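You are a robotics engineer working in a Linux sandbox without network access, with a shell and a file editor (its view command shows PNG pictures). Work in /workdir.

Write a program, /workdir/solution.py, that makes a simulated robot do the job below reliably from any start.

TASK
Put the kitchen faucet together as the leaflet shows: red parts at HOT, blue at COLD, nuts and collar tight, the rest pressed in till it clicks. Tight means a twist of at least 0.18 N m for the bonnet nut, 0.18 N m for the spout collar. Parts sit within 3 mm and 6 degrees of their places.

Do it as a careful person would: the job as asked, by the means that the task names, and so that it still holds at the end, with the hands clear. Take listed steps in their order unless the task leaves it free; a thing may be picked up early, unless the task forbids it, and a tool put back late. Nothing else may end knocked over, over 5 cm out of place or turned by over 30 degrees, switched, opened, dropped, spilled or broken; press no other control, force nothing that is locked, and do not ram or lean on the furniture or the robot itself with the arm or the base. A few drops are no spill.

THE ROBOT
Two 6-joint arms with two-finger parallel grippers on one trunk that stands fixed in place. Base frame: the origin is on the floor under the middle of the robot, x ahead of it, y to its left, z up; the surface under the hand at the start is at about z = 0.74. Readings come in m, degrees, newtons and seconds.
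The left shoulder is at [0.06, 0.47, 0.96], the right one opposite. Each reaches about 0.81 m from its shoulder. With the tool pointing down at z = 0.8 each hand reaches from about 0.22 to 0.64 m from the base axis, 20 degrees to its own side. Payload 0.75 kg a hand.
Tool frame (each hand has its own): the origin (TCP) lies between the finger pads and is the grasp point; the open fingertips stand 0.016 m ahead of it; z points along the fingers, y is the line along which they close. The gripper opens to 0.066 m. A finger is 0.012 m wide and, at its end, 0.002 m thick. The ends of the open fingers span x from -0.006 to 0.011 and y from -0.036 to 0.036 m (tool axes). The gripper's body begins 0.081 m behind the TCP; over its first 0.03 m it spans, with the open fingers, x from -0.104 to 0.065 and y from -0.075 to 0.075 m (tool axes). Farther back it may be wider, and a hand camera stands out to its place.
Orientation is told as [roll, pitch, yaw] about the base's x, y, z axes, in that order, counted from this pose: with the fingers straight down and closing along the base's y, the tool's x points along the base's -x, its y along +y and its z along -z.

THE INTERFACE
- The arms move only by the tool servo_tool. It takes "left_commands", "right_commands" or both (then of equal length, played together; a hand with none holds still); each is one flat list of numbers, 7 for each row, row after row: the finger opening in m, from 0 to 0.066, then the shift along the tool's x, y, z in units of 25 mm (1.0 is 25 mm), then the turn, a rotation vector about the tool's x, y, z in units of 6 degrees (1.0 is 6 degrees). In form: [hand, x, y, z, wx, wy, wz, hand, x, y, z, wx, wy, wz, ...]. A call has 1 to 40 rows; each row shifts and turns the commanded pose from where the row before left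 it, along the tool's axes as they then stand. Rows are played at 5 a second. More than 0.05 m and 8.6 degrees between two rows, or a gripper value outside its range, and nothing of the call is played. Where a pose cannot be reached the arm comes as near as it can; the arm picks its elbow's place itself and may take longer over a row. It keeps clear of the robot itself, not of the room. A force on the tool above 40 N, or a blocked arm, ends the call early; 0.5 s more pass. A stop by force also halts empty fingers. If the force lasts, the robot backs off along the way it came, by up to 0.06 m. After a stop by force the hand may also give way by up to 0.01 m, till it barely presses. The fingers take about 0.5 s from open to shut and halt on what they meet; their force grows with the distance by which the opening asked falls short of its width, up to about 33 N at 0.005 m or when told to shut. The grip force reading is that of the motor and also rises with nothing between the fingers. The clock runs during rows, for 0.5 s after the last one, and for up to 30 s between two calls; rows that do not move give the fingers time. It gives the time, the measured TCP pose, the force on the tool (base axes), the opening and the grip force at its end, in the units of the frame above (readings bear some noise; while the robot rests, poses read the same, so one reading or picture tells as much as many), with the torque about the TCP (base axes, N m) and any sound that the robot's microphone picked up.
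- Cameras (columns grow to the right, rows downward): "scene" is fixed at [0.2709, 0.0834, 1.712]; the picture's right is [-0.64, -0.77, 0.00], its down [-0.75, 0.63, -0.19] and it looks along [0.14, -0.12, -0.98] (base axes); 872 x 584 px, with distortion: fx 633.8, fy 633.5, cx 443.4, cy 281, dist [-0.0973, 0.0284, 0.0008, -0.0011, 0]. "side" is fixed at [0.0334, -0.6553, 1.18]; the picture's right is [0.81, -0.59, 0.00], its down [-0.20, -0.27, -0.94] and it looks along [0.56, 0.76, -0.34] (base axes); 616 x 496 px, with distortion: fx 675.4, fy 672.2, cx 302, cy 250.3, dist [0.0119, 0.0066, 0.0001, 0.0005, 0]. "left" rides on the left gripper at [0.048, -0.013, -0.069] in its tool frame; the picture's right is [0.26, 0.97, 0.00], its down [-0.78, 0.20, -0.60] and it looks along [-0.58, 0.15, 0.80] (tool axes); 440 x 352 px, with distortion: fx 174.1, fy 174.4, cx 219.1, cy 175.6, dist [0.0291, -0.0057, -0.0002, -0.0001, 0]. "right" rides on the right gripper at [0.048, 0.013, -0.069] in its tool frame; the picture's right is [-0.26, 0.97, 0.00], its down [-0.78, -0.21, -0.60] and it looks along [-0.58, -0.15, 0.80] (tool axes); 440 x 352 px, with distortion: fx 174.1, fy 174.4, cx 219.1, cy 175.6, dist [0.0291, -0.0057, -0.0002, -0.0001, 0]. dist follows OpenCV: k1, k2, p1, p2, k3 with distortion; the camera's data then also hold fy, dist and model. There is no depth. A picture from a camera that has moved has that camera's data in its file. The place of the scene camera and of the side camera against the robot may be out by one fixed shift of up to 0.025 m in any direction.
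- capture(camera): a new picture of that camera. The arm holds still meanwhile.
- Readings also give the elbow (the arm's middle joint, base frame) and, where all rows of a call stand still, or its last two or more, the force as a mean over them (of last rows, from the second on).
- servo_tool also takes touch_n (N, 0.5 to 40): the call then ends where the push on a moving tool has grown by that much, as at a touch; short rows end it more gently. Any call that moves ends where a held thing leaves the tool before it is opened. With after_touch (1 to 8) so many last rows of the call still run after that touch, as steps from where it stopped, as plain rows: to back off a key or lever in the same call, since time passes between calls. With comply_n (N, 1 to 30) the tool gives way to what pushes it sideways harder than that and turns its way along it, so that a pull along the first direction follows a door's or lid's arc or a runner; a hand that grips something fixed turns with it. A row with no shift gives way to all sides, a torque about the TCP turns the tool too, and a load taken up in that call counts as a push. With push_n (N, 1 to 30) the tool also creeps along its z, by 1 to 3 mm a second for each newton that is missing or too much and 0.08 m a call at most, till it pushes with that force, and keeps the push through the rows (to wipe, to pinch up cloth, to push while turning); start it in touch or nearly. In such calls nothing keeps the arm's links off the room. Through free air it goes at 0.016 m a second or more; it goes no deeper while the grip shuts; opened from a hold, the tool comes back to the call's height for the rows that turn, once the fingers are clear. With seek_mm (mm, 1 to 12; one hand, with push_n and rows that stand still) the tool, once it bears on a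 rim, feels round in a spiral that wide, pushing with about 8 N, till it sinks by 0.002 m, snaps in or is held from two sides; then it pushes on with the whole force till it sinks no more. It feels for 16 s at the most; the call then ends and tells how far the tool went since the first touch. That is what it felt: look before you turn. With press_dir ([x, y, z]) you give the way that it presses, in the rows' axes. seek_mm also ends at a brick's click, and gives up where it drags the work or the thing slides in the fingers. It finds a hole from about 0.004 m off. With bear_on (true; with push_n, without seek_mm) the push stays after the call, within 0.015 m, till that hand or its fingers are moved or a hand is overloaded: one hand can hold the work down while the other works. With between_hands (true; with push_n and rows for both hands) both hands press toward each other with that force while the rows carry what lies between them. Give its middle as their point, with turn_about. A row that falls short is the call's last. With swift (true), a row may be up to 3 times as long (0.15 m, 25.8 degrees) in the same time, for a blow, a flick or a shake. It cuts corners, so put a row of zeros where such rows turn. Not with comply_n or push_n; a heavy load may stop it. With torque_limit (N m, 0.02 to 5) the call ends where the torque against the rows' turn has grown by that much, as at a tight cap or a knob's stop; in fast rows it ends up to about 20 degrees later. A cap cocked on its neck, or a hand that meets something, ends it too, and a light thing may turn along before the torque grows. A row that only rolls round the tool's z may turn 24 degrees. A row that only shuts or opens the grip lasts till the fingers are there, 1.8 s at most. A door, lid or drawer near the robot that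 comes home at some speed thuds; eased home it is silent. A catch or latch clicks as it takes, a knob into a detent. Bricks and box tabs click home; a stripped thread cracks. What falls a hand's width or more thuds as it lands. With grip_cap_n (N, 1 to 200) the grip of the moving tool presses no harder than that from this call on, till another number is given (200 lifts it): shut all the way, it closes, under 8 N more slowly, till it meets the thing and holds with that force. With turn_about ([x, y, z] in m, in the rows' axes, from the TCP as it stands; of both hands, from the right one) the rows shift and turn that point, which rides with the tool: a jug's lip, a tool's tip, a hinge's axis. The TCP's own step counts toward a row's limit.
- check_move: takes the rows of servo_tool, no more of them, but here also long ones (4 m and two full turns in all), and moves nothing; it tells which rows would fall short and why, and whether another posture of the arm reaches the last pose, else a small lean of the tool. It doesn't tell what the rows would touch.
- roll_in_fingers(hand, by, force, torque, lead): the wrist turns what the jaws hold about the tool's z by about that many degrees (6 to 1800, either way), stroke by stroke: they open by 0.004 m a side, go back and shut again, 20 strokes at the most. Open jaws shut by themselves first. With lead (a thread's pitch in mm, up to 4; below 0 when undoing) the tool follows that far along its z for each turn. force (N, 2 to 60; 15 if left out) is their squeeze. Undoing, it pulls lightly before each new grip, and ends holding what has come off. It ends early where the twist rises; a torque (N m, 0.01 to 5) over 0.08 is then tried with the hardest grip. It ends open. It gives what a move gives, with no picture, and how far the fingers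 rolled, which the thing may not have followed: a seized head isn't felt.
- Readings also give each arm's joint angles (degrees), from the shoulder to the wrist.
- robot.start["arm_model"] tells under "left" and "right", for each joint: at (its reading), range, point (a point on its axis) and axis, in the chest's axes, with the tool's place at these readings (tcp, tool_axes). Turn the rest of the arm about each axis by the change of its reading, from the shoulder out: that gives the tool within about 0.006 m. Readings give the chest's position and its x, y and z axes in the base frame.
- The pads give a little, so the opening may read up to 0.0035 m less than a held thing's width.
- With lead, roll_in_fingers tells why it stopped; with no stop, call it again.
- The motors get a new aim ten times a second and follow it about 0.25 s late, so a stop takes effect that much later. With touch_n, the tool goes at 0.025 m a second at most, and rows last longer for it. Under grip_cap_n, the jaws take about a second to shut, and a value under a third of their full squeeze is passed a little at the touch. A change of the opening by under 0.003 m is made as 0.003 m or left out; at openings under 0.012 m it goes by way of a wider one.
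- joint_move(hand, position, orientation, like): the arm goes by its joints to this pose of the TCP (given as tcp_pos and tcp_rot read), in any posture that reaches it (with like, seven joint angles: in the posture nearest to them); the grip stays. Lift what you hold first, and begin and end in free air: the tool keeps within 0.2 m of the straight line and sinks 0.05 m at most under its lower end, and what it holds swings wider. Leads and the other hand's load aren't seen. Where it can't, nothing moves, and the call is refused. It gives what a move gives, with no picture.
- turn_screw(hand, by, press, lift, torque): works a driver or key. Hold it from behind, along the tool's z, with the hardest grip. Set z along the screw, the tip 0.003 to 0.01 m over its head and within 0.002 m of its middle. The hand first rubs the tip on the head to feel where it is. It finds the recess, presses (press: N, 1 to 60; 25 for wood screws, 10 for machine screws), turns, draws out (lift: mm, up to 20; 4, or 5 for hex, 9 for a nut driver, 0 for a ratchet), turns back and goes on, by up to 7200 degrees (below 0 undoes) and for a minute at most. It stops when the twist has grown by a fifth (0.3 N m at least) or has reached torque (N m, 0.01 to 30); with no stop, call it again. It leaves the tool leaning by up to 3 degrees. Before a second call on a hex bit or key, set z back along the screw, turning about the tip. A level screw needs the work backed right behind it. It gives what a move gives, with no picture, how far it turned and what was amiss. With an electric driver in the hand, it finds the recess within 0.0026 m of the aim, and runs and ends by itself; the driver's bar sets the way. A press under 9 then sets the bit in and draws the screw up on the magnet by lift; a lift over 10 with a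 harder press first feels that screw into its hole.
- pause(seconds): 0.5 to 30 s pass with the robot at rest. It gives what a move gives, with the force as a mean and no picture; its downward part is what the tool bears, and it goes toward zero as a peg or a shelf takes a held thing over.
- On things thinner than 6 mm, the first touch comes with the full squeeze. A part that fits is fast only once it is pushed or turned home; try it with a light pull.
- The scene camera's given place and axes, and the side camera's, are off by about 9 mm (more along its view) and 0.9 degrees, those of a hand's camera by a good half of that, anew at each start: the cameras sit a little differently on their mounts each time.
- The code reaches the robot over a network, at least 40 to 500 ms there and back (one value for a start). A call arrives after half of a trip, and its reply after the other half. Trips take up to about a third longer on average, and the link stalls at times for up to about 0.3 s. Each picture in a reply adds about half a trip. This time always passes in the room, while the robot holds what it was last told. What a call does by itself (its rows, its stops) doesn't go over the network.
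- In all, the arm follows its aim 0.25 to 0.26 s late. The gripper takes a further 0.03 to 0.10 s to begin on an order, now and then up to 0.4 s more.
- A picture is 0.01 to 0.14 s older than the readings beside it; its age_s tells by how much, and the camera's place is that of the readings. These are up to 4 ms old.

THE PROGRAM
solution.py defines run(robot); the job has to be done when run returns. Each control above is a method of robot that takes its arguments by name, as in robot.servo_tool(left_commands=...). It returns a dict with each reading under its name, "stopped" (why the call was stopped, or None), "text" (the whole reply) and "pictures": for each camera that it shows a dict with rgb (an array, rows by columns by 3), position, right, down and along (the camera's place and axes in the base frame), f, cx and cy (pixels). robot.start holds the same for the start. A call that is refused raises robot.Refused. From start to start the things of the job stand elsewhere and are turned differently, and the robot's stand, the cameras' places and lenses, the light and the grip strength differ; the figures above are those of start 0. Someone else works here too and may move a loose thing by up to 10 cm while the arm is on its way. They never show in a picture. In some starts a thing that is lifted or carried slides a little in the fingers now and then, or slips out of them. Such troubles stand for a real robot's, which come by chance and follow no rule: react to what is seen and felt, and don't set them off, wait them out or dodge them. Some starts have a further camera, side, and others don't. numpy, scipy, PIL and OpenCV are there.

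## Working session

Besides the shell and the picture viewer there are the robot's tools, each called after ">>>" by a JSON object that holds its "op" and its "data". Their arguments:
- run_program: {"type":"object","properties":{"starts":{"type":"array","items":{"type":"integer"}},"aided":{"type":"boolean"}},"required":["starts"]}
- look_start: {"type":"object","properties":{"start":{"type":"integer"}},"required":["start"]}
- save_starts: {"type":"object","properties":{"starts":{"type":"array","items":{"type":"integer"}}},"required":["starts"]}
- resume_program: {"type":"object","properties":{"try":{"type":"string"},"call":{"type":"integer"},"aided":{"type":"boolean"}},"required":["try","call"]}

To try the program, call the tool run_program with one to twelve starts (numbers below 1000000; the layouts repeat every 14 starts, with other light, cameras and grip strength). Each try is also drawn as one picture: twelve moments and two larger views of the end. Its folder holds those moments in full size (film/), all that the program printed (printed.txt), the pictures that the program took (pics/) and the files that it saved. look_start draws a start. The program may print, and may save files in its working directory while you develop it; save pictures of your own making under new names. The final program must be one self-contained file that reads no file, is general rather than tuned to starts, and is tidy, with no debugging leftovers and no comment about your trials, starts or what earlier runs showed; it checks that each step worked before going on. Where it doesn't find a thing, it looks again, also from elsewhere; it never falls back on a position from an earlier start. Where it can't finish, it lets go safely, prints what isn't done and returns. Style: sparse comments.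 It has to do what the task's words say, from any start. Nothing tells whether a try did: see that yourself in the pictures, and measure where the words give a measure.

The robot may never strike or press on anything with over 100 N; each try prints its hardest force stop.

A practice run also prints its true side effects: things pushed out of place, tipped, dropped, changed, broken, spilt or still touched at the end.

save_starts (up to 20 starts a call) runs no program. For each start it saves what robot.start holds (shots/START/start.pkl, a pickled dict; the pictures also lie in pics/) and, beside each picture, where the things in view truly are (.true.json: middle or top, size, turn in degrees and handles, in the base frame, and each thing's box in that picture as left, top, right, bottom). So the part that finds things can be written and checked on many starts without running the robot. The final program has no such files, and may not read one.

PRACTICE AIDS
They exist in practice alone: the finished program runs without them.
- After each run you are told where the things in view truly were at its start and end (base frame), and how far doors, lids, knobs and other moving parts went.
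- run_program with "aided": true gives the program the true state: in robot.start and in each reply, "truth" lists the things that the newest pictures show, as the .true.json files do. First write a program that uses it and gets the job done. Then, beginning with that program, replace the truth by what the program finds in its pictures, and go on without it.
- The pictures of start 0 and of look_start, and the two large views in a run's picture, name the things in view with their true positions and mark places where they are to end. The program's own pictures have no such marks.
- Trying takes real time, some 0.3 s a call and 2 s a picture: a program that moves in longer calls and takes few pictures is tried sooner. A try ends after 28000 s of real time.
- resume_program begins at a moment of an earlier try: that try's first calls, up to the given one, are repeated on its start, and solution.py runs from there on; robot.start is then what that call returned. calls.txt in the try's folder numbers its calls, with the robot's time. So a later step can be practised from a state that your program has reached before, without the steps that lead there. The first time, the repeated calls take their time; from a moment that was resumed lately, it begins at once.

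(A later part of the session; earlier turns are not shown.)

```bash
cd /workdir && sed -n 330,660p src/f_job.py
```

```text
            grasps = [recipe.grasp(azimuth * DEG, lean) for azimuth in ((75, 90) if shape is SPOUT else (45, 135, 225, 315))]
        else:
            grasps = [recipe.grasp(azimuth, lean, thing.stance.rest) for azimuth in ((0, np.pi) if thing.stance.period else ROUND_ABOUT)]
        ends = [(grasp, thing.T @ grasp) for grasp in grasps]
        strain, grasp = self.room.easiest(arm, thing, [(grasp, [T, approach(shape, T), raised(T, .04)]) for grasp, T in ends])
        return strain + 4 * (lean < 0), arm, grasp

    def plan(self, thing, foot, stance=None):
        """The strain, the arm and the grasp with which a thing is best taken to a port, or to the table."""
        best = np.inf, None, None
        for leans in (RECIPES[thing.shape].leans, ROLLED_OVER)[:2 if stance else 1]:
            options = [self.grasp(arm, thing, lean) for arm in self.arms for lean in leans if best[0] > 7]
            for strain, arm, grasp in sorted(options, key=first):
                if strain < best[0]:
                    best = min(best, (strain + self.berth(arm, thing, grasp, foot, stance)[0], arm, grasp), key=first)
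        return best

    def effort(self, thing, T, home, later):
        """The strain of taking a thing home from a pose, with some further things in the way."""
        before = self.room.things, thing.T
        self.room.things, thing.T = self.room.things + later, T
        strain = self.plan(thing, home)[0]
        self.room.things, thing.T = before
        return strain

    def relay(self, thing, home, later=()):
        """A plan to stand a thing where it's easier to take, if that's worth it."""
        best, plan = self.effort(thing, thing.T, home, list(later)), None
        for spot in self.room.clearings(thing, home[1]):
            if best < 7:
                break
            there, arm, grasp = self.plan(thing, spot, thing.shape)
            if there + 3 < best:
                T = upright(spot, self.berth(arm, thing, grasp, spot, thing.shape)[1])
                strain = there + 2 + self.effort(thing, T, home, list(later))
                if strain < best:
                    best, plan = strain, (arm, grasp, spot, thing.shape)
        return plan

    def resting_place(self, arm, thing, grasp):
        """The strain, the place and the stance for putting a thing down, as upright as the grasp allows."""
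        best = np.inf, thing.p, thing.shape
        for stance in STANCES.get(thing.shape, [thing.shape]) + [Stance(thing.shape, (), tilt) for tilt in BRINKS.get(thing.shape, ())]:
            for spot in self.room.clearings(thing, arm.sign * .1)[:4] if 20 * stance.tilt < best[0] else []:
                idle = stance is thing.stance and stance.tilt and norm((spot - thing.p)[:2]) < .03
                best = min(best, (20 * (stance.tilt + idle) + self.berth(arm, thing, grasp, spot, stance)[0], spot, stance), key=first)
        return best

    def righting(self, thing):
        """A plan to lay a toppled thing nearer to upright or, failing that, to turn it to where this is easier."""
        best, options = (np.inf, np.eye(4), None), [self.grasp(arm, thing, lean * DEG) for arm in self.arms for lean in range(-60, 61, 10)]
        for strain, arm, grasp in sorted(options, key=first):
            if strain < best[0]:
                spin = upright(0, 0 if thing.stance.period else bearing(grasp[:3, 2]))  # what stands on its head can tip any way
                there, *where = self.resting_place(arm, thing, inv(spin) @ grasp)
                best = min(best, (strain + there, spin, (arm, inv(spin) @ grasp, *where)), key=first)
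        thing.T = thing.T @ best[1]
        return best[2]

    # Handling

    def choose(self, shape, port):
        loose = [t for t in self.room.things if t.shape is shape and t.state == LOOSE]
        if not loose:
            raise Lost(f"no {shape.name} in sight")
        return max(loose, key=lambda t: t.on(port) + t.p[1] * port[1])

    def stage(self, shape, port, later=()):
        """Moves a part across the table till a hand that can fit it can also take it."""
        for _ in range(6):
            thing = self.choose(shape, port)
            if thing.doubtful:
                self.examine(thing)
            plan = self.righting(thing) if thing.stance.tilt else shape is not SPOUT and self.relay(thing, RECIPES[shape].seat(port), later)
            if not plan:
                break
            arm, grasp, spot, stance = plan
            if self.pick(arm, thing, grasp):
                self.set_down(arm, spot, stance)
        return thing

    def fetch(self, shape, port):
        """Gets a part into a hand. What the spout will bar the way to is moved beforehand."""
        if shape is SPOUT:
            for step in STEPS[self.done + 1:]:
                self.stage(*step, [Thing(SPOUT, upright(RECIPES[SPOUT].seat(port)))])
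        for _ in range(4):
            thing = self.stage(shape, port)
            _, arm, grasp = self.plan(thing, RECIPES[shape].seat(port))
            if not arm:
                raise Lost(f"the {shape.name} is out of reach")
            if self.pick(arm, thing, grasp):
                return arm
        raise Lost(f"couldn't get hold of the {shape.name}")

    def pick(self, arm, thing, grasp):
        """Takes a thing, unless it turns out to stand elsewhere."""
        shape, recipe = thing.shape, RECIPES[thing.shape]
        goal = lambda back=0.: backed(thing.T @ grasp, back)
        self.travel(arm, approach(shape, goal()), recipe.opening + .01 * (thing.stance.tilt > 0))
        if self.locate(arm, thing, True) > .008:
            return False
        for back, pace in ((.016, .012), (0, .006)):
            arm.move(goal(back), pace)
            arm.settle(goal(back), within=(.8 if back == 0 else 2) * MM)
            self.locate(arm, thing)
        arm.settle(goal(), within=MM, tries=2)
        with contextlib.suppress(Trouble):
            arm.grip(0, grip_cap_n=7)
        arm.grip(0, grip_cap_n=200)
        if not recipe.holds(arm.width):
            arm.failures.append(goal())
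            self.let_go(arm, recipe)
            raise thing.lost()
        arm.thing, arm.held, thing.state = thing, inv(arm.tool) @ thing.T, HELD
        arm.held[1, 3] -= apply(arm.held, recipe.grip * UP)[1]
        arm.gripped = arm.held
        edge = np.clip(thing.p[:2], *SLAB_BOX[:, :2])
        away, reach = np.r_[thing.p[:2] - edge, 0], .035 if shape is HANDLE else shape.radius + .004
        if thing.p[2] < TABLE + 2 * MM and 0 < norm(away) < reach:
            arm.move(pose(away * (reach / norm(away) - 1) + 2 * MM * UP) @ arm.tool, .006, load=0)
        start = arm.tool
        for lift in (.02, .04, .062)[:3 if shape is SPOUT else 2]:
            arm.move(raised(start, lift), .008, load=0)
        self.inspect(arm)
        if shape is SPOUT and (arm.tool @ arm.held)[2, 3] < thing.p[2] + .035:
            arm.move(raised(arm.tool, thing.p[2] - (arm.tool @ arm.held)[2, 3]), .008, load=0)
            thing.state = LOOSE
            self.let_go(arm, recipe)
            return False
        return True

    def let_go(self, arm, recipe):
        arm.grip(recipe.opening)
        arm.thing = None
        self.withdraw(arm, .03)

    def set_down(self, arm, spot, stance):
        thing = arm.thing
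        yaw = self.berth(arm, thing, inv(arm.held), spot, stance)[1]
        if yaw is None:
            raise Trouble(f"no room to put the {thing.shape.name} down")
        down = Descent(arm, upright(spot, yaw) @ stance.rest)
        self.travel(arm, down.at(.03))
        self.inspect(arm)
        for z in (.008, .002):
            arm.move(down.at(z), .006)
            arm.settle(down.at(z), down.foot)
        down.push(-.002)
        T = arm.tool @ arm.held @ inv(stance.rest)
        thing.state, thing.doubtful = LOOSE, thing.stance.tilt > 0
        thing.lay(upright([*T[:2, 3], TABLE], yaw_of(T)), stance)
        self.let_go(arm, RECIPES[thing.shape])

    def put_aside(self, arm):
        self.set_down(arm, *self.resting_place(arm, arm.thing, inv(arm.held))[1:])

    def release(self, arm, port, home=False):
        """Leaves the held part on a port."""
        thing, T = arm.thing, arm.tool @ arm.held
        thing.lay(upright(port + T[2, 3] * UP, yaw_of(T)), thing.shape)
        thing.state, thing.home = SEATED, home
        self.let_go(arm, RECIPES[thing.shape])
        return thing

    def finish(self, thing, port):
        """Tightens or presses a part that needs it and makes sure, if need be from a second view, that it's home."""
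        recipe = RECIPES[thing.shape]
        if recipe.finish == "screw":
            self.screw(thing, port)
        elif recipe.finish == "click" and not thing.home:
            thing.home = thing.shape is not SPOUT and self.tamp(thing, port)
        arm, rises = self.arm, []
        for back in (0, .03, .06):
            if back:
                self.go(arm, pose([-back / 2, 0, back / 2]) @ arm.tool)
            rise = self.check(arm, thing, port)
            if rise is not None and rise < .0028 and (thing.home or recipe.finish != "click"):
                thing.T, thing.state = upright(recipe.seat(port), thing.yaw), FITTED
                return
            rises += [] if rise is None else [rise]
        if not rises:
            raise thing.lost()
        thing.state = SEATED if recipe.finish == "screw" else LOOSE
        raise Trouble(f"the {thing.shape.name} isn't home")

    def insert(self, arm, port):
        """Seats the held part on a port, and tells whether it could also be pressed home."""
        shape, recipe = arm.thing.shape, RECIPES[arm.thing.shape]
        strain, yaw = self.berth(arm, arm.thing, inv(arm.held), recipe.seat(port))
        if strain == np.inf:
            self.put_aside(arm)
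            raise Trouble(f"the {shape.name} sits askew in the fingers")
        mouth, watcher = upright(port + PORT_TOP * UP, yaw), self.other(arm) if shape is SPOUT else None
        self.travel(arm, Descent(arm, mouth).at(self.room.top(port) - PORT_TOP + .018))
        if watcher:
            self.go(watcher, station(watcher, *WATCH), OPEN)
        for attempt in range(4):
            down = Descent(arm, mouth)
            self.align(down, recipe.hover, watcher)
            arm.sounds.clear()
            if all(down.enter(rim, recipe.rest) for rim in recipe.rims):
                down.push(recipe.rest)
                if watcher:
                    self.align(down, recipe.rest, watcher)
                if not len(recipe.rims) and not down.press(recipe, 8):
                    down.nestle()
                home = down.press(recipe, recipe.force)
                if home or not recipe.holds(arm.width) or attempt and down.level < recipe.rest + MM:
                    return home
            down.push(down.level)
            down.push(recipe.hover + .003)
        if shape in STANCES:
            thing = arm.thing
            self.put_aside(arm)
            thing.doubtful = True
        raise Trouble(f"the {shape.name} won't go in")

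    def tamp(self, thing, port):
        """Presses a seated part home with the fingertips, which stand as they did when they let it go."""
        arm, recipe = self.arm, RECIPES[thing.shape]
        up, tips = arm.held[:3, 2], finger_section(0, 1, 0) * [1, 0, 1]
        arm.held = pose(tips[(tips @ up).argmin()] - thing.shape.height * up, arm.held[:3, :3])
        down = Descent(arm, upright(port + PORT_TOP * UP, thing.yaw))
        self.travel(arm, down.at(recipe.rest + .015), .008)
        self.look(arm)
        arm.move(down.at(recipe.rest + .004), .004)
        arm.settle(down.at(recipe.rest + .004), down.foot)
        arm.sounds.clear()
        home = down.press(recipe, 36)
        down.push(recipe.rest + .005)
        self.let_go(arm, recipe)
        return home

    def align(self, down, z, watcher):
        arm = down.arm
        for i in range(4):
            self.inspect(arm, watcher)
            miss = arm.miss(down.at(z), down.foot)
            if i and norm(miss[:2]) < (.5 + .3 * i) * MM and abs(miss[2]) < 2 * MM and norm(miss[3:]) < 1.5 * DEG:
                return
            if norm(miss[:3]) > 4 * MM or norm(miss[3:]) > 3 * DEG:
                arm.move(down.at(z), .005)
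            arm.settle(down.at(z), down.foot, .5 * MM)

    def strokes(self, thing, port):
        """The arm, the lean and the azimuths for the longest easy stroke round a port."""
        recipe, options = RECIPES[thing.shape], []
        home, body = pose(recipe.seat(port)), gripper_points(recipe.opening)
        for arm, lean in itertools.product(self.arms, recipe.leans):
            azimuths = arm.azimuth(port) + np.arange(60, -61, -10) * DEG
            grasps = [home @ recipe.grasp(a, lean) for a in azimuths]
            strains = np.array([self.room.strain(arm, [T, backed(T, .03)], body, thing) for T in grasps])
            options += [(strains[i:j + 1].max() ** 1.5 + 20 / (j - i), arm, lean, np.linspace(azimuths[i], azimuths[j], (j - i + 3) // 2))
                        for i, j in itertools.combinations(range(len(azimuths)), 2) if j > i + 1]
        strain, *best = min(options, key=first)
        if strain == np.inf:
            raise Trouble(f"no room to turn the {thing.shape.name}")
        return best

    def screw(self, thing, port):
        """Turns a nut down stroke by stroke, till it has twice held out against the grip."""
        recipe = RECIPES[thing.shape]
        arm, lean, azimuths = self.strokes(thing, port)
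        at = lambda azimuth: pose(thing.p) @ recipe.grasp(azimuth, lean)
        arc = lambda a, b: [q for q in (arm.inverse(at(x)) for x in np.linspace(a, b, 2 + int(abs(b - a) / (7.5 * DEG)))[1:]) if q is not None]
        self.arm, turned, tight, twists = arm, 0., 0, []
        thing.T = upright(port + np.clip(thing.p[2], PORT_TOP + recipe.home, PORT_TOP + recipe.rest) * UP)
        self.travel(arm, backed(at(azimuths[0]), .03), recipe.opening)
        arm.move(at(azimuths[0]), .01)
        self.look(arm)
        while tight < 2:
            if turned > 2000 * DEG:
                raise Trouble(f"the {thing.shape.name} doesn't get tight")
            arm.settle(at(azimuths[0]), within=1.2 * MM, tries=2)
            arm.grip(0, grip_cap_n=21 if turned < 1300 * DEG else 200)
            if not recipe.holds(arm.width):
                arm.grip(recipe.opening)
                self.withdraw(arm)
                if self.check(arm, thing, port) is None:
                    raise thing.lost()
                raise Trouble(f"the fingers missed the {thing.shape.name}")
            for a, b in zip(azimuths, azimuths[1:]):
                arm.follow(arc(a, b), load=-3 * UP * (turned < 200 * DEG))
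                twists.append(arm.torque[2])
                turned += a - b
                tight += int(np.clip((twists[-1] - np.clip(np.median(twists), .08, .2)) / TIGHT, 0, 2))
                thing.T[2, 3] = max(thing.p[2] - PITCH * (a - b), PORT_TOP + recipe.home)
                if tight >= 2:
                    break
            arm.follow(arc(a, b)[-1:], load=0, opening=recipe.opening, rest=3)
            if tight < 2:
                arm.follow(arc(b, azimuths[0]))
        self.withdraw(arm, .03)

    def leave(self):
        """Puts down what a hand still holds and takes the hands clear."""
        for arm in self.arms:
            try:
                if arm.thing:
                    self.put_aside(arm)
                self.park(arm)
            except self.faults as trouble:
                print(trouble)


def run(robot):
    job = Job(robot)
    try:
        job.begin()
        for step in STEPS:
            job.persist(step[0].name, job.build, *step)
            job.done += 1
    except job.faults as trouble:
        print(trouble)
    job.leave()
    left = [shape.name for shape, _ in STEPS[job.done:]]
    print("Not fitted: " + ", ".join(left) if left else "The faucet is together.")
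```

```bash
cd /workdir && cat src/b_vision.py && cat src/c_models.py
```

```text
# ---------------------------------------------------------------- edge fitting

ANY, RED, BLUE, BRASS, GREY, DARK, WHITE = range(7)
HUES = np.array([[0, 0, 0], [1, -.7, -.3], [-.8, 0, .8], [.45, .45, -.9], [-.8, 0, .8],
                 [-.33, -.33, -.33], [.33, .33, .33]])


class Picture:
    def __init__(self, data):
        self.rgb = cv2.GaussianBlur(data["rgb"].astype(np.float32), (0, 0), .6)
        self.f = np.array([data["f"], data.get("fy", data["f"])])
        self.centre = np.array([data["cx"], data["cy"]])
        self.dist = np.array(data.get("dist", np.zeros(5)))
        self.T = pose(data["position"], nearest_rotation([data[k] for k in ("right", "down", "along")]))
        self.free = np.ones(self.rgb.shape[:2], np.uint8)

    def slopes(self, blur):
        """Gradients of the tint and of the brightness, along the columns and the rows."""
        known = self.__dict__.setdefault("known", {})
        if blur not in known:
            image = cv2.GaussianBlur(self.rgb, (0, 0), blur)
            light = image.mean(2, keepdims=True) + 10
            known[blur] = [cv2.Sobel(np.dstack([image / light, np.log(light)]), cv2.CV_32F, *d) / 8 for d in ((1, 0), (0, 1))]
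        return known[blur]

    def pixels(self, X):
        n = np.clip(X[..., :2] / np.maximum(X[..., 2:], 1e-4), -1.9, 1.9)
        x, y, k = n[..., 0], n[..., 1], self.dist
        r = x * x + y * y
        g = 1 + r * (k[0] + r * k[1])
        return np.stack([x * g + 2 * k[2] * x * y + k[3] * (r + 2 * x * x),
                         y * g + 2 * k[3] * x * y + k[2] * (r + 2 * y * y)], -1) * self.f + self.centre

    def shows(self, X, u):
        h, w = self.free.shape
        i, j = np.round(u[..., 1]).astype(int), np.round(u[..., 0]).astype(int)
        inside = (X[..., 2] > .008) & (i > 1) & (j > 1) & (i < h - 2) & (j < w - 2)
        return inside & (self.free[np.clip(i, 0, h - 1), np.clip(j, 0, w - 1)] > 0)

    def sample(self, u, image=None):
        u = u.astype(np.float32)
        return cv2.remap(self.rgb if image is None else image, u[..., 0], u[..., 1],
                         cv2.INTER_LINEAR, borderMode=cv2.BORDER_REPLICATE)

    def cover(self, X, margin=3):
        """Marks the hull of points in the camera's frame as hidden."""
        hull = cv2.convexHull(np.round(self.pixels(X)).astype(np.int32))
        cv2.fillConvexPoly(self.free, hull, 0)
        cv2.polylines(self.free, [hull], True, 0, 2 * margin)

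    def project(self, T, edges):
        """Pixels, outward normals and visibility of edge points."""
        P, tangent, outward, _ = edges
        X = apply(T, P)
        u = self.pixels(X)
        t, o = (self.pixels(apply(T, P + 1e-4 * d)) - u for d in (tangent, outward))
        n = np.c_[t[:, 1], -t[:, 0]] / (norm(t, axis=1)[:, None] + 1e-12)
        return u, n * np.where((n * o).sum(1) < 0, -1, 1)[:, None], self.shows(X, u)

    def probe(self, u, n, kind, reach):
        """Offset along each normal to the likeliest edge, and its weight."""
        s = np.arange(-reach - 1, reach + 1.01, .5)
        side = np.c_[-n[:, 1], n[:, 0]]
        line = sum(self.sample(u[:, None] + n[:, None] * s[:, None] + a * side[:, None]) for a in (-1, 0, 1)) / 3
        light = line.mean(2)
        step = (line[:, :-2] - line[:, 2:]) / (light.mean(1)[:, None, None] + 15)
        tint = line / (light[..., None] + 10)
        along = lambda g: np.maximum(np.einsum("nsc,nc->ns", g, HUES[kind]), 0)
        e = np.where(np.isin(kind, (RED, BLUE, DARK, WHITE))[:, None], along(step), norm(step, axis=2) / 1.7)
        if reach > 2.5:
            e = np.where(((kind > ANY) & (kind < DARK))[:, None], along(tint[:, :-2] - tint[:, 2:]), e)
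        peak = (e[:, 1:-1] >= e[:, :-2]) & (e[:, 1:-1] > e[:, 2:])
        score = peak * np.sqrt(e[:, 1:-1]) * np.exp(-(s[2:-2] / reach) ** 2)
        i, j = np.arange(len(u)), score.argmax(1) + 1
        a, b, c = e[i, j - 1], e[i, j], e[i, j + 1]
        offset = s[j + 1] + .5 * np.clip(.5 * (a - c) / np.minimum(a - 2 * b + c, -1e-9), -.5, .5)
        return offset, (score.max(1) > 0) * b ** 2 / (b ** 2 + .05 ** 2)


class Fit:
    """Fits a model's edges to views, given as pairs of a picture and its camera's pose.

    T is the model's pose and cov how far it may be off, in its own frame."""

    def __init__(self, views, model, T, cov, reaches=(4, 3, 2, 1.5, 1.5)):
        x, prior = np.zeros(6), inv(cov)
        self.T, self.info, self.quality, self.support = T, np.zeros((6, 6)), 0., 0.
        for reach in reaches:
            found = [self.match(pic, inv(camera) @ T, x, model, reach) for pic, camera in views]
            found = [f for f in found if f]
            if not found:
                return
            misses = lambda x: np.concatenate([f[0](x) for f in found])
            weight = np.concatenate([f[1] for f in found])
            r, sigma, step = misses(x), max(.3, reach / 4), np.zeros(6)
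            J = np.stack([(misses(x + e * 1e-5) - r) / 1e-5 for e in np.eye(6)], 1)
            for power in (1, 1, 2, 2):
                w = weight / (1 + ((r + J @ step) / sigma) ** 2) ** power / (2 * sigma) ** 2
                H = J.T @ (J * w[:, None])
                step = -solve(H + prior, J.T @ (w * r) + prior @ x)
            x = x + step
        hits = weight * (abs(misses(x)) < .8)
        self.T, self.info, self.quality, self.support = T @ twist(x), H, hits.mean(), hits.sum()

    @property
    def score(self):
        return self.quality * self.support

    @staticmethod
    def match(pic, T, x, model, reach):
        edges = model(inv(T @ twist(x))[:3, 3])
        u, n, ok = pic.project(T @ twist(x), edges)
        if ok.sum() < 8:
            return None
        P, u, n = edges[0][ok], u[ok], n[ok]
        offset, weight = pic.probe(u, n, edges[3][ok], reach)
        target = u + n * offset[:, None]
        return lambda x: ((pic.pixels(apply(T @ twist(x), P)) - target) * n).sum(1), weight


def survey(pic, T, model, moves, blur, most):
    """Edge evidence for a model at T in the camera's frame after each of the moves."""
    edges = model(inv(T)[:3, 3])
    edges = [e[::len(e) // most + 1] for e in edges]
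    n, kind = pic.project(T, edges)[1], edges[3]
    tinted = (kind > ANY) & (kind < DARK)
    mix = np.c_[HUES[kind] * tinted[:, None], np.where(kind == DARK, -.5, .5) * ~tinted]
    scores = []
    for chunk in np.array_split(T @ moves, len(moves) // 2000 + 1):
        X = (edges[0] @ chunk[:, :3, :3].transpose(0, 2, 1) + chunk[:, None, :3, 3]).astype(np.float32)
        u = pic.pixels(X)
        gx, gy = (np.einsum("mnc,nc->mn", pic.sample(u, slope), mix) for slope in pic.slopes(blur))
        across, along = -gx * n[:, 0] - gy * n[:, 1], abs(gx * n[:, 1] - gy * n[:, 0])
        across, along = np.where(kind == ANY, abs(across) / 2, across), np.where(kind == ANY, along / 2, along / 4)
        gain = np.sqrt(np.clip(across, 0, .1)) - np.sqrt(np.minimum(along, .1)) - .01
        scores.append((gain * pic.shows(X, u)).mean(1))
    return np.concatenate(scores)


def peaks(poses, scores, count, apart):
    """The best of the poses, each some way off the others."""
    scores = scores.copy()
    for _ in range(min(count, len(scores))):
        best = poses[scores.argmax()]
        yield best
        scores[(abs(poses - best)[:, :3] / [20 * apart, 20 * apart, 20 * apart, apart]).max((1, 2)) < 1] = -np.inf


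def search(views, model, T, cov, moves, tries=3, blur=1., reaches=(3, 2, 1.5, 1.5)):
    """The best fit among the most promising of the moves."""
    scores = sum(survey(pic, inv(camera) @ T, model, moves, blur, 400) for pic, camera in views)
    fits = [Fit(views, model, T @ move, cov, reaches) for move in peaks(moves, scores, tries, 3 * MM)]
    return max(fits, key=lambda f: f.score)


def scan(pics, model, low, high, z, yaws, count):
    """Likely poses of an upright model in a rectangle, by all the pictures that show it."""
    poses, scores, tile = [], [], .064
    shifts = lattice(*[np.arange(-.03, .031, .004)] * 2, [0], [0])
    for x, y in itertools.product(*(np.arange(a + tile / 2, b + tile / 2, tile) for a, b in zip(low, high))):
        near = []
        for pic in pics:
            X = apply(inv(pic.T), shifts[::51, :3, 3] + [x, y, z])
            if (pic.shows(X, pic.pixels(X)) & (norm(X, axis=1) < .5)).any():
                near.append(pic)
        for yaw in yaws if near else []:
            T, moves = upright([x, y, z], yaw), upright([0, 0, 0], -yaw) @ shifts @ upright([0, 0, 0], yaw)
            poses.append(T @ moves)
            scores.append(sum(survey(pic, inv(pic.T) @ T, model, moves, 1.5, 48) for pic in near) / np.sqrt(len(near) + 1))
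    return list(peaks(np.concatenate(poses), np.concatenate(scores), count, .02)) if poses else []


def lattice(*ranges):
    """All moves by x, y, z and yaw from four lists."""
    x, y, z, a = (g.ravel() for g in np.meshgrid(*ranges))
    moves = np.tile(np.eye(4), (len(x), 1, 1))
    moves[:, :3, 3] = np.c_[x, y, z]
    moves[:, :2, :2] = np.c_[np.cos(a), -np.sin(a), np.sin(a), np.cos(a)].reshape(-1, 2, 2)
    return moves


def span(half, step):
    n = int(round(half / step))
    return np.arange(-n, n + 1) * step


# A model maps the eye's place to its visible edges: points, tangents, outward directions, kinds.

def segment(a, b, outward, kind, step=2 * MM):
    a, b = np.array(a, float), np.array(b, float)
    n = max(1, int(norm(b - a) / step + .437))
    P = a + (b - a) * (np.arange(n)[:, None] + .5) / n
    return P, np.tile((b - a) / norm(b - a), (n, 1)), np.tile(outward, (n, 1)), np.full(n, kind)


def ring(centre, r, kind, n=32):
    a = np.arange(n) * 2 * np.pi / n
    out = np.c_[np.cos(a), np.sin(a), 0 * a]
    return centre + r * out, np.cross(UP, out), out, np.full(n, kind)


def flanks(centre, r, z0, z1, eye, kind):
    d = eye[:2] - centre[:2]
    if norm(d) < 1.1 * r:
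        return []
    outs = [heading(bearing(d) + s * np.arccos(r / norm(d))) for s in (1, -1)]
    return [segment(centre + r * o + z0 * UP, centre + r * o + z1 * UP, o, kind) for o in outs]


def joined(pieces):
    return [np.concatenate(x) for x in zip(*pieces)]


def placed(T, edges):
    return apply(T, edges[0]), edges[1] @ T[:3, :3].T, edges[2] @ T[:3, :3].T, edges[3]


def behind_cylinder(P, eye, centre, r, z0, z1):
    d, q = eye - P + 1e-9, P - centre
    a, b, c = (d[:, :2] ** 2).sum(1), (q * d)[:, :2].sum(1), (q[:, :2] ** 2).sum(1) - r * r
    root = np.sqrt(np.maximum(b * b - a * c, 0))
    ends = np.sort((np.array([z0, z1]) - q[:, 2:]) / d[:, 2:])
    return np.minimum(np.minimum((root - b) / a, ends[:, 1]), 1) > np.maximum(np.maximum(-(root + b) / a, ends[:, 0]), 0)


def behind_box(P, eye, low, high):
    a, b = ((np.array(c) - P) / (eye - P + 1e-9) for c in (low, high))
    return np.minimum(np.maximum(a, b).min(1), 1) > np.maximum(np.minimum(a, b).max(1), 0)


# ---------------------------------------------------------------- shapes

TABLE, SLAB, DECK, PORT_TOP = .74, .7908, .8098, .835
SLAB_BOX = np.array([(-.0643, -.159, 0), (.0643, .159, SLAB)])
BENCH, SHELF = ((-.27, -.35), (.12, .34)), np.array([.03, .36])
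HOT, MIDDLE, COLD = (np.array([0, y, 0.]) for y in (.1016, 0, -.1016))
PORTS = [(HOT, 13.95 * MM, 10.13 * MM), (MIDDLE, 15.45 * MM, 12.2 * MM), (COLD, 13.95 * MM, 10.13 * MM)]


def rectangle(x0, x1, y0, y1, z):
    corners = np.array([(x0, y0, z), (x1, y0, z), (x1, y1, z), (x0, y1, z)])
    for a, b in zip(corners, np.roll(corners, 1, 0)):
        yield a, b, (a + b) / 2 - corners.mean(0)


def faucet_body(eye):
    pieces = []
    for a, b, out in rectangle(*SLAB_BOX.T[:2].ravel(), SLAB):
        drop = .02 * UP * ((eye - a) @ out > 0)
        pieces.append(segment(a - drop, b - drop, out / 20 - drop, GREY, 5 * MM))
    for s, kind in ((1, RED), (-1, BLUE)):
        pieces += [segment(*side, kind, 2.5 * MM) for side in rectangle(-.05875, -.03673, s * .0766, s * .1266, SLAB)]
    for centre, outer, bore in PORTS:
        top = centre + PORT_TOP * UP
        rim = ring(top, outer, BRASS)
        rim[3][rim[2] @ (eye - top) > outer] = ANY
        pieces += [rim, ring(top, bore, ANY)] + flanks(centre, outer, DECK + .003, PORT_TOP - .002, eye, BRASS)
    edges = joined(pieces)
    hidden = behind_box(edges[0], eye, (-.031, -.135, SLAB), (.031, .135, DECK + MM))
    for centre, outer, _ in PORTS:
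        hidden |= behind_cylinder(edges[0], eye, centre, outer - .4 * MM, SLAB, PORT_TOP - .4 * MM)
    return [e[~hidden] for e in edges]


def finger_section(width, side, back):
    """Corners of a finger's cross-section, so many mm behind its tip."""
    front, rear = 8.33 + .2 * back, -1.5 - .359 * back
    inner, outer = (side * (width / 2 / MM + y) for y in (.101 * back, 1.71 + .448 * back))
    return np.c_[[front, front, rear, rear], [inner, outer, outer, inner], np.full(4, 15.8 - back)] * MM


def fingers(width):
    def model(eye):
        pieces = []
        for side in (1, -1):
            tip, near, far = (finger_section(width, side, back) for back in (0, 22, 45))
            faces = side * np.cross(near - tip, np.roll(tip, -1, 0) - tip)
            faces /= norm(faces, axis=1)[:, None]
            seen = ((eye - tip) * faces).sum(1) > 0
            for i in range(4):
                if seen[i] != seen[i - 1]:
                    pieces.append(segment(tip[i], (near if i in (1, 2) else far)[i], faces[i] + faces[i - 1], DARK, 1.5 * MM))
                if seen[i]:
                    pieces.append(segment(tip[i], tip[(i + 1) % 4], UP, DARK))
        return joined(pieces)
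    return model


def gripper_hulls(width):
    for side in (1, -1):
        yield np.r_[finger_section(width, side, 0), finger_section(width, side, 72)]
        yield np.array([(x, side * (width / 2 + y), z) for x in (-.03, .021)
                        for y, z in ((.008, -.036), (.026, -.036), (.036, -.05), (.036, -.075), (.01, -.075))])
    yield np.array(list(itertools.product((-.1, .0), (-.075, .075), (-.069, -.072))))


def grid(low, high, step):
    return np.array(list(itertools.product(*(np.linspace(a, b, int((b - a) / step) + 2) for a, b in zip(low, high)))))


GRIPPER_BODY = np.concatenate([grid(*box) for box in (
    ((-30, -76, -105), (26, 76, -80), 14), ((-116, -26, -137), (-60, 26, -96), 14), ((-60, -16, -135), (-30, 16, -105), 17),
    ((26, -27, -92), (66, 27, -62), 14), ((-35, -35, -230), (35, 35, -105), 24))]) * MM


def gripper_points(width):
    blades = [finger_section(width, side, back) for side in (1, -1) for back in (0, 4, 9, 15, 22, 30, 40, 50)]
    knuckle = grid((-.03, width / 2 + .008, -.075), (.021, width / 2 + .032, -.042), .018)
    return np.concatenate([GRIPPER_BODY, knuckle, knuckle * [1, -1, 1], *blades, *((b + np.roll(b, 1, 0)) / 2 for b in blades)])


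def outside(excess):
    """Signed distance from a box, given how far a point exceeds it along each axis."""
    return norm(np.maximum(excess, 0), axis=-1) + np.minimum(excess.max(-1), 0)


def box_distance(P, low, high):
    return outside(np.maximum(np.array(low) - P, P - high))


def cylinder_distance(P, r, z0, z1):
    return outside(np.c_[norm(P[:, :2], axis=1) - r, np.maximum(z0 - P[:, 2], P[:, 2] - z1)])


NEAR, ROUND, FAR = 1, 0, -1


class Part:
    """A round part, in mm from its foot: solids (radius, from, to), rims (radius, height, kind, side)
    and walls (radius, from, to, kind)."""

    period, tilt, rest = 0., 0., np.eye(4)

    def __init__(self, name, solids, rims, walls=()):
        self.name, self.solids = name, np.array(solids) * MM
        self.rims = [(r * MM, z * MM, kind, side) for r, z, kind, side in rims]
        self.walls = [(r * MM, z0 * MM, z1 * MM, kind) for r, z0, z1, kind in walls]
        self.radius, _, self.height = self.solids.max(0)
        self.points = np.concatenate(self.hulls())

    def pieces(self, eye):
        for r, z, kind, side in self.rims:
            rim = ring(z * UP, r, kind, 16 + 2 * int(r / MM))
            yield [e[side * (rim[2] @ eye - r) >= 0] for e in rim]
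        for r, z0, z1, kind in self.walls:
            yield from flanks(np.zeros(3), r, z0, z1, eye, kind)
        yield from self.limbs(eye)

    def limbs(self, eye):
        return []

    def hides(self, P, eye):
        return np.any([behind_cylinder(P, eye, np.zeros(3), r - .5 * MM, z0 + .3 * MM, z1 - 1.5 * MM) for r, z0, z1 in self.solids], 0)

    def hulls(self):
        return [np.r_[ring(z0 * UP, r, 0, 12)[0], ring(z1 * UP, r, 0, 12)[0]] for r, z0, z1 in self.solids]

    def distance(self, P):
        return np.min([cylinder_distance(P, *solid) for solid in self.solids], 0)

    def __call__(self, eye):
        edges = joined(self.pieces(eye))
        seen = ~self.hides(edges[0], eye)
        return [e[seen] for e in edges]


class Handle(Part):
    period = np.pi / 2
    balls = [23.7 * MM * heading(a) + 22 * MM * UP for a in np.arange(4) * np.pi / 2]

    def limbs(self, eye):
        for ball in self.balls:
            out = ball * [1, 1, 0] / norm(ball[:2])
            across = np.cross(out, eye - ball) / norm(np.cross(out, eye - ball))
            for side in (across, -across):
                yield segment(ball - .012 * out + .0028 * side, ball - .005 * out + .0028 * side, side, GREY, 1.5 * MM)
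            along = np.cross(eye - ball, across) / norm(eye - ball)
            a = np.radians(np.arange(-120, 121, 24))[:, None]
            rim = np.cos(a) * along + np.sin(a) * across
            yield ball + .0048 * rim, np.cos(a) * across - np.sin(a) * along, rim, np.full(len(a), GREY)

    def hulls(self):
        cube = np.array(list(itertools.product((-.005, .005), repeat=3)))
        return super().hulls() + [np.r_[ball + cube, ball * [0, 0, 1] + cube] for ball in self.balls]

    def distance(self, P):
        return np.minimum(super().distance(P), cylinder_distance(P, .029, .017, .027))


class Spout(Part):
    """The gooseneck, with its outlet toward -x."""

    period, tube, seal, bend, shoulder, outlet = 2 * np.pi, .0089, .0203, .055, .1515, np.array([-.11, 0, 0])

    def __init__(self, name, lowest):
        a = np.linspace(0, np.pi, 50)[:, None]
        rise = np.arange(lowest, self.shoulder, .003)[:, None]
        self.line = np.r_[rise * UP, self.bend * (np.cos(a) - 1) * [1, 0, 0] + (self.shoulder + self.bend * np.sin(a)) * UP,
                          self.outlet + np.arange(.148, .131, -.003)[:, None] * UP]
        super().__init__(name, [(8.9, 0, 217)], [])

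    def pieces(self, eye):
        along = np.gradient(self.line, axis=0)
        along /= norm(along, axis=1)[:, None]
        toward = eye - self.line
        toward -= along * (toward * along).sum(1)[:, None]
        far = norm(toward, axis=1)[:, None]
        k = np.minimum(self.tube / far, .9)
        for side in (1, -1):
            out = (side * np.cross(along, toward) * np.sqrt(1 - k * k) + k * toward) / far
            yield self.line + self.tube * out, along, out, np.full(len(out), ANY)
        yield from flanks(self.outlet, .0108, .114, .129, eye, ANY)

    def slip(self, pic, T):
        """How far up from a pose, in the camera's frame, the upper O-ring puts the spout. Unseen, it's below the picture."""
        z = np.arange(-.03, .05, .0005)
        near = np.array([heading(bearing(inv(T)[:3, 3]) + a) for a in span(.6, .3)])
        X = apply(T, self.tube * near[:, None] + z[:, None] * UP)
        u = pic.pixels(X)
        shown, light = pic.shows(X, u)[2], np.log(pic.sample(u).mean((0, 2)) + 10)
        step = (np.roll(light, -2) - np.roll(light, 2)) * shown
        edges = z[2:-2][(step > np.maximum(np.roll(step, -1), .3))[2:-2] & (step >= np.roll(step, 1))[2:-2]]
        return (edges.max() if len(edges) else z[shown.argmax()] - .005) - self.seal

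    def hides(self, P, eye):
        return np.zeros(len(P), bool)

    def hulls(self):
        line = np.r_[np.zeros((1, 3)), self.line[::5], [self.outlet + .122 * UP]]
        ball = np.r_[np.eye(3), -np.eye(3)] * .011
        return [np.r_[a + ball, b + ball] for a, b in zip(line, line[1:])]

    def distance(self, P):
        x, z = P[:, 0] + self.bend, P[:, 2] - self.shoulder
        legs = np.minimum(np.hypot(x - self.bend, np.maximum(-P[:, 2], 0)), np.hypot(x + self.bend, np.maximum(.122 - P[:, 2], 0)))
        return np.hypot(np.where(z > 0, np.hypot(x, z) - self.bend, legs), P[:, 1]) - .011


class Stance:
    """A way in which a part can lie on the table. Rest is its pose over the place where it lies."""

    def __init__(self, shape, kinds, tilt, spin=0):
        self.shape, self.kinds, self.tilt, self.period = shape, kinds, tilt * DEG, 2 * np.pi * (tilt % 180 > 0)
        R = expm([0, self.tilt, 0]) @ expm(UP * spin * DEG)
        x, _, z = R @ shape.points.T
        self.rest = pose([-(x.min() + x.max()) / 2, 0, -z.min()], R)

    def __call__(self, eye):
        eye, pieces = apply(inv(self.rest), eye), []
        for (r, z0, z1), kind in zip(self.shape.solids, self.kinds):
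            pieces += flanks(np.zeros(3), r, z0, z1, eye, kind)
            for z, end in ((z0, -UP), (z1, UP)):
                P, tangent, out, kinds = ring(z * UP, r, kind, 16 + 2 * int(r / MM))
                pieces.append([e[(out @ eye > r) | ((eye - z * UP) @ end > 0)] for e in (P, tangent, out + end, kinds)])
        edges = joined([*pieces, *self.shape.limbs(eye)])
        edges[3][self.shape.hides(edges[0], 2 * edges[0] - eye)] = ANY
        seen = ~self.shape.hides(edges[0], eye)
        return placed(self.rest, [e[seen] for e in edges])


class Board:
    """A wooden block that parts come in."""

    period, tilt, rest = 2 * np.pi, 0., np.eye(4)

    def __init__(self, name, low, high):
        self.name, self.low, self.high = name, np.array(low) * MM, np.array(high) * MM

    def distance(self, P):
        return box_distance(P, self.low, self.high)

    def __call__(self, eye):
        return joined(segment(*side, ANY, 5 * MM) for side in rectangle(*np.c_[self.low, self.high][:2].ravel(), self.high[2]))


def cartridge(name, colour):
    return Part(name, [(10, 0, 25), (12.45, 25, 28), (8.2, 28, 40), (3.9, 40, 56)],
                [(3.25, 56, ANY, ROUND), (8, 38.4, colour, FAR), (8.2, 28, colour, NEAR), (3.9, 40, ANY, NEAR),
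                 (12.45, 28, ANY, ROUND), (12.45, 25, ANY, NEAR)],
                [(3.9, 41, 55, ANY), (8.2, 29, 38, colour), (10, 15, 24, ANY)])


def button(name, colour):
    return Part(name, [(3.5, 0, 5), (9.1, 5, 14)], [(9, 14, colour, FAR), (9, 5, colour, NEAR)], [(9.1, 6, 13, colour)])


RED_CARTRIDGE, BLUE_CARTRIDGE = cartridge("red cartridge", RED), cartridge("blue cartridge", BLUE)
RED_BUTTON, BLUE_BUTTON = button("red button", RED), button("blue button", BLUE)
NUT = Part("bonnet nut", [(17, 16, 18.2), (18.9, 0, 16)],
           [(17, 18.2, ANY, ROUND), (8.55, 16.8, ANY, ROUND), (18.9, 1.2, BRASS, NEAR)], [(18.9, 2, 15, BRASS)])
COLLAR = Part("spout collar", [(18.5, 23, 25.1), (20.4, 0, 23)], [(18.45, 25.1, GREY, ROUND), (9.72, 23.95, ANY, ROUND)])
HANDLE = Handle("cross handle", [(14.3, 0, 2), (11, 2, 32.1)], [(11, 32.1, GREY, ROUND), (4.5, 31.3, ANY, ROUND)])
BUSHING = Part("spout bushing", [(12, 0, 20), (13.6, 20, 29)],
               [(13.5, 29, WHITE, FAR), (13.3, 29, ANY, NEAR), (9.1, 29, DARK, ROUND), (13.6, 20, ANY, NEAR)], [(13.6, 21, 28, ANY)])
SPOUT, BARE_SPOUT = Spout("spout", .05), Spout("spout", .003)
SPOUT_BOARD, CARTRIDGE_BOARD = Board("spout board", (-95, -36, 0), (95, 36, 44)), Board("cartridge board", (-102, -40, 0), (102, 40, 18))

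# How many there are of each shape, the holes in the boards that parts come in (mm), and where to look first for the others.
STOCK = [(CARTRIDGE_BOARD, 1), (SPOUT_BOARD, 1), (SPOUT, 1), (NUT, 2), (COLLAR, 1), (HANDLE, 2),
         (BUSHING, 1), (RED_CARTRIDGE, 1), (BLUE_CARTRIDGE, 1), (RED_BUTTON, 1), (BLUE_BUTTON, 1)]
HOLES = {SPOUT: (SPOUT_BOARD, (75, 18, 2)), BUSHING: (SPOUT_BOARD, (-76, -16, 24)),
         RED_CARTRIDGE: (CARTRIDGE_BOARD, (-72, 0, 4)), BLUE_CARTRIDGE: (CARTRIDGE_BOARD, (-17, 0, 4)),
         RED_BUTTON: (CARTRIDGE_BOARD, (33, 0, 13)), BLUE_BUTTON: (CARTRIDGE_BOARD, (78, 0, 13))}
ZONES = {CARTRIDGE_BOARD: ((-.2, .15), (.11, .34)), SPOUT_BOARD: ((-.14, -.33), (.11, -.14)), HANDLE: ((-.27, -.35), (-.04, .34))}
STANCES = {shape: [Stance(shape, kinds, tilt) for tilt in tilts] for shape, kinds, tilts in (
    (BUSHING, (GREY, GREY), (0, 85, 180)), (RED_CARTRIDGE, (ANY, ANY, RED, ANY), (0, 84)), (BLUE_CARTRIDGE, (ANY, ANY, BLUE, ANY), (0, 84)),
    (RED_BUTTON, (RED, RED), (0, 41, 90, 180)), (BLUE_BUTTON, (BLUE, BLUE), (0, 41, 90, 180)))}
STANCES[HANDLE] = [HANDLE] + [Stance(HANDLE, (GREY, GREY), *angles) for angles in ((45, 11), (45, -11), (56, 45))]
# Tilts from which a part that is let go drops into a stance nearer to upright.
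BRINKS = {BUSHING: (16, 115), HANDLE: (18,), RED_CARTRIDGE: (8,), BLUE_CARTRIDGE: (8,), RED_BUTTON: (110,), BLUE_BUTTON: (110,)}
```

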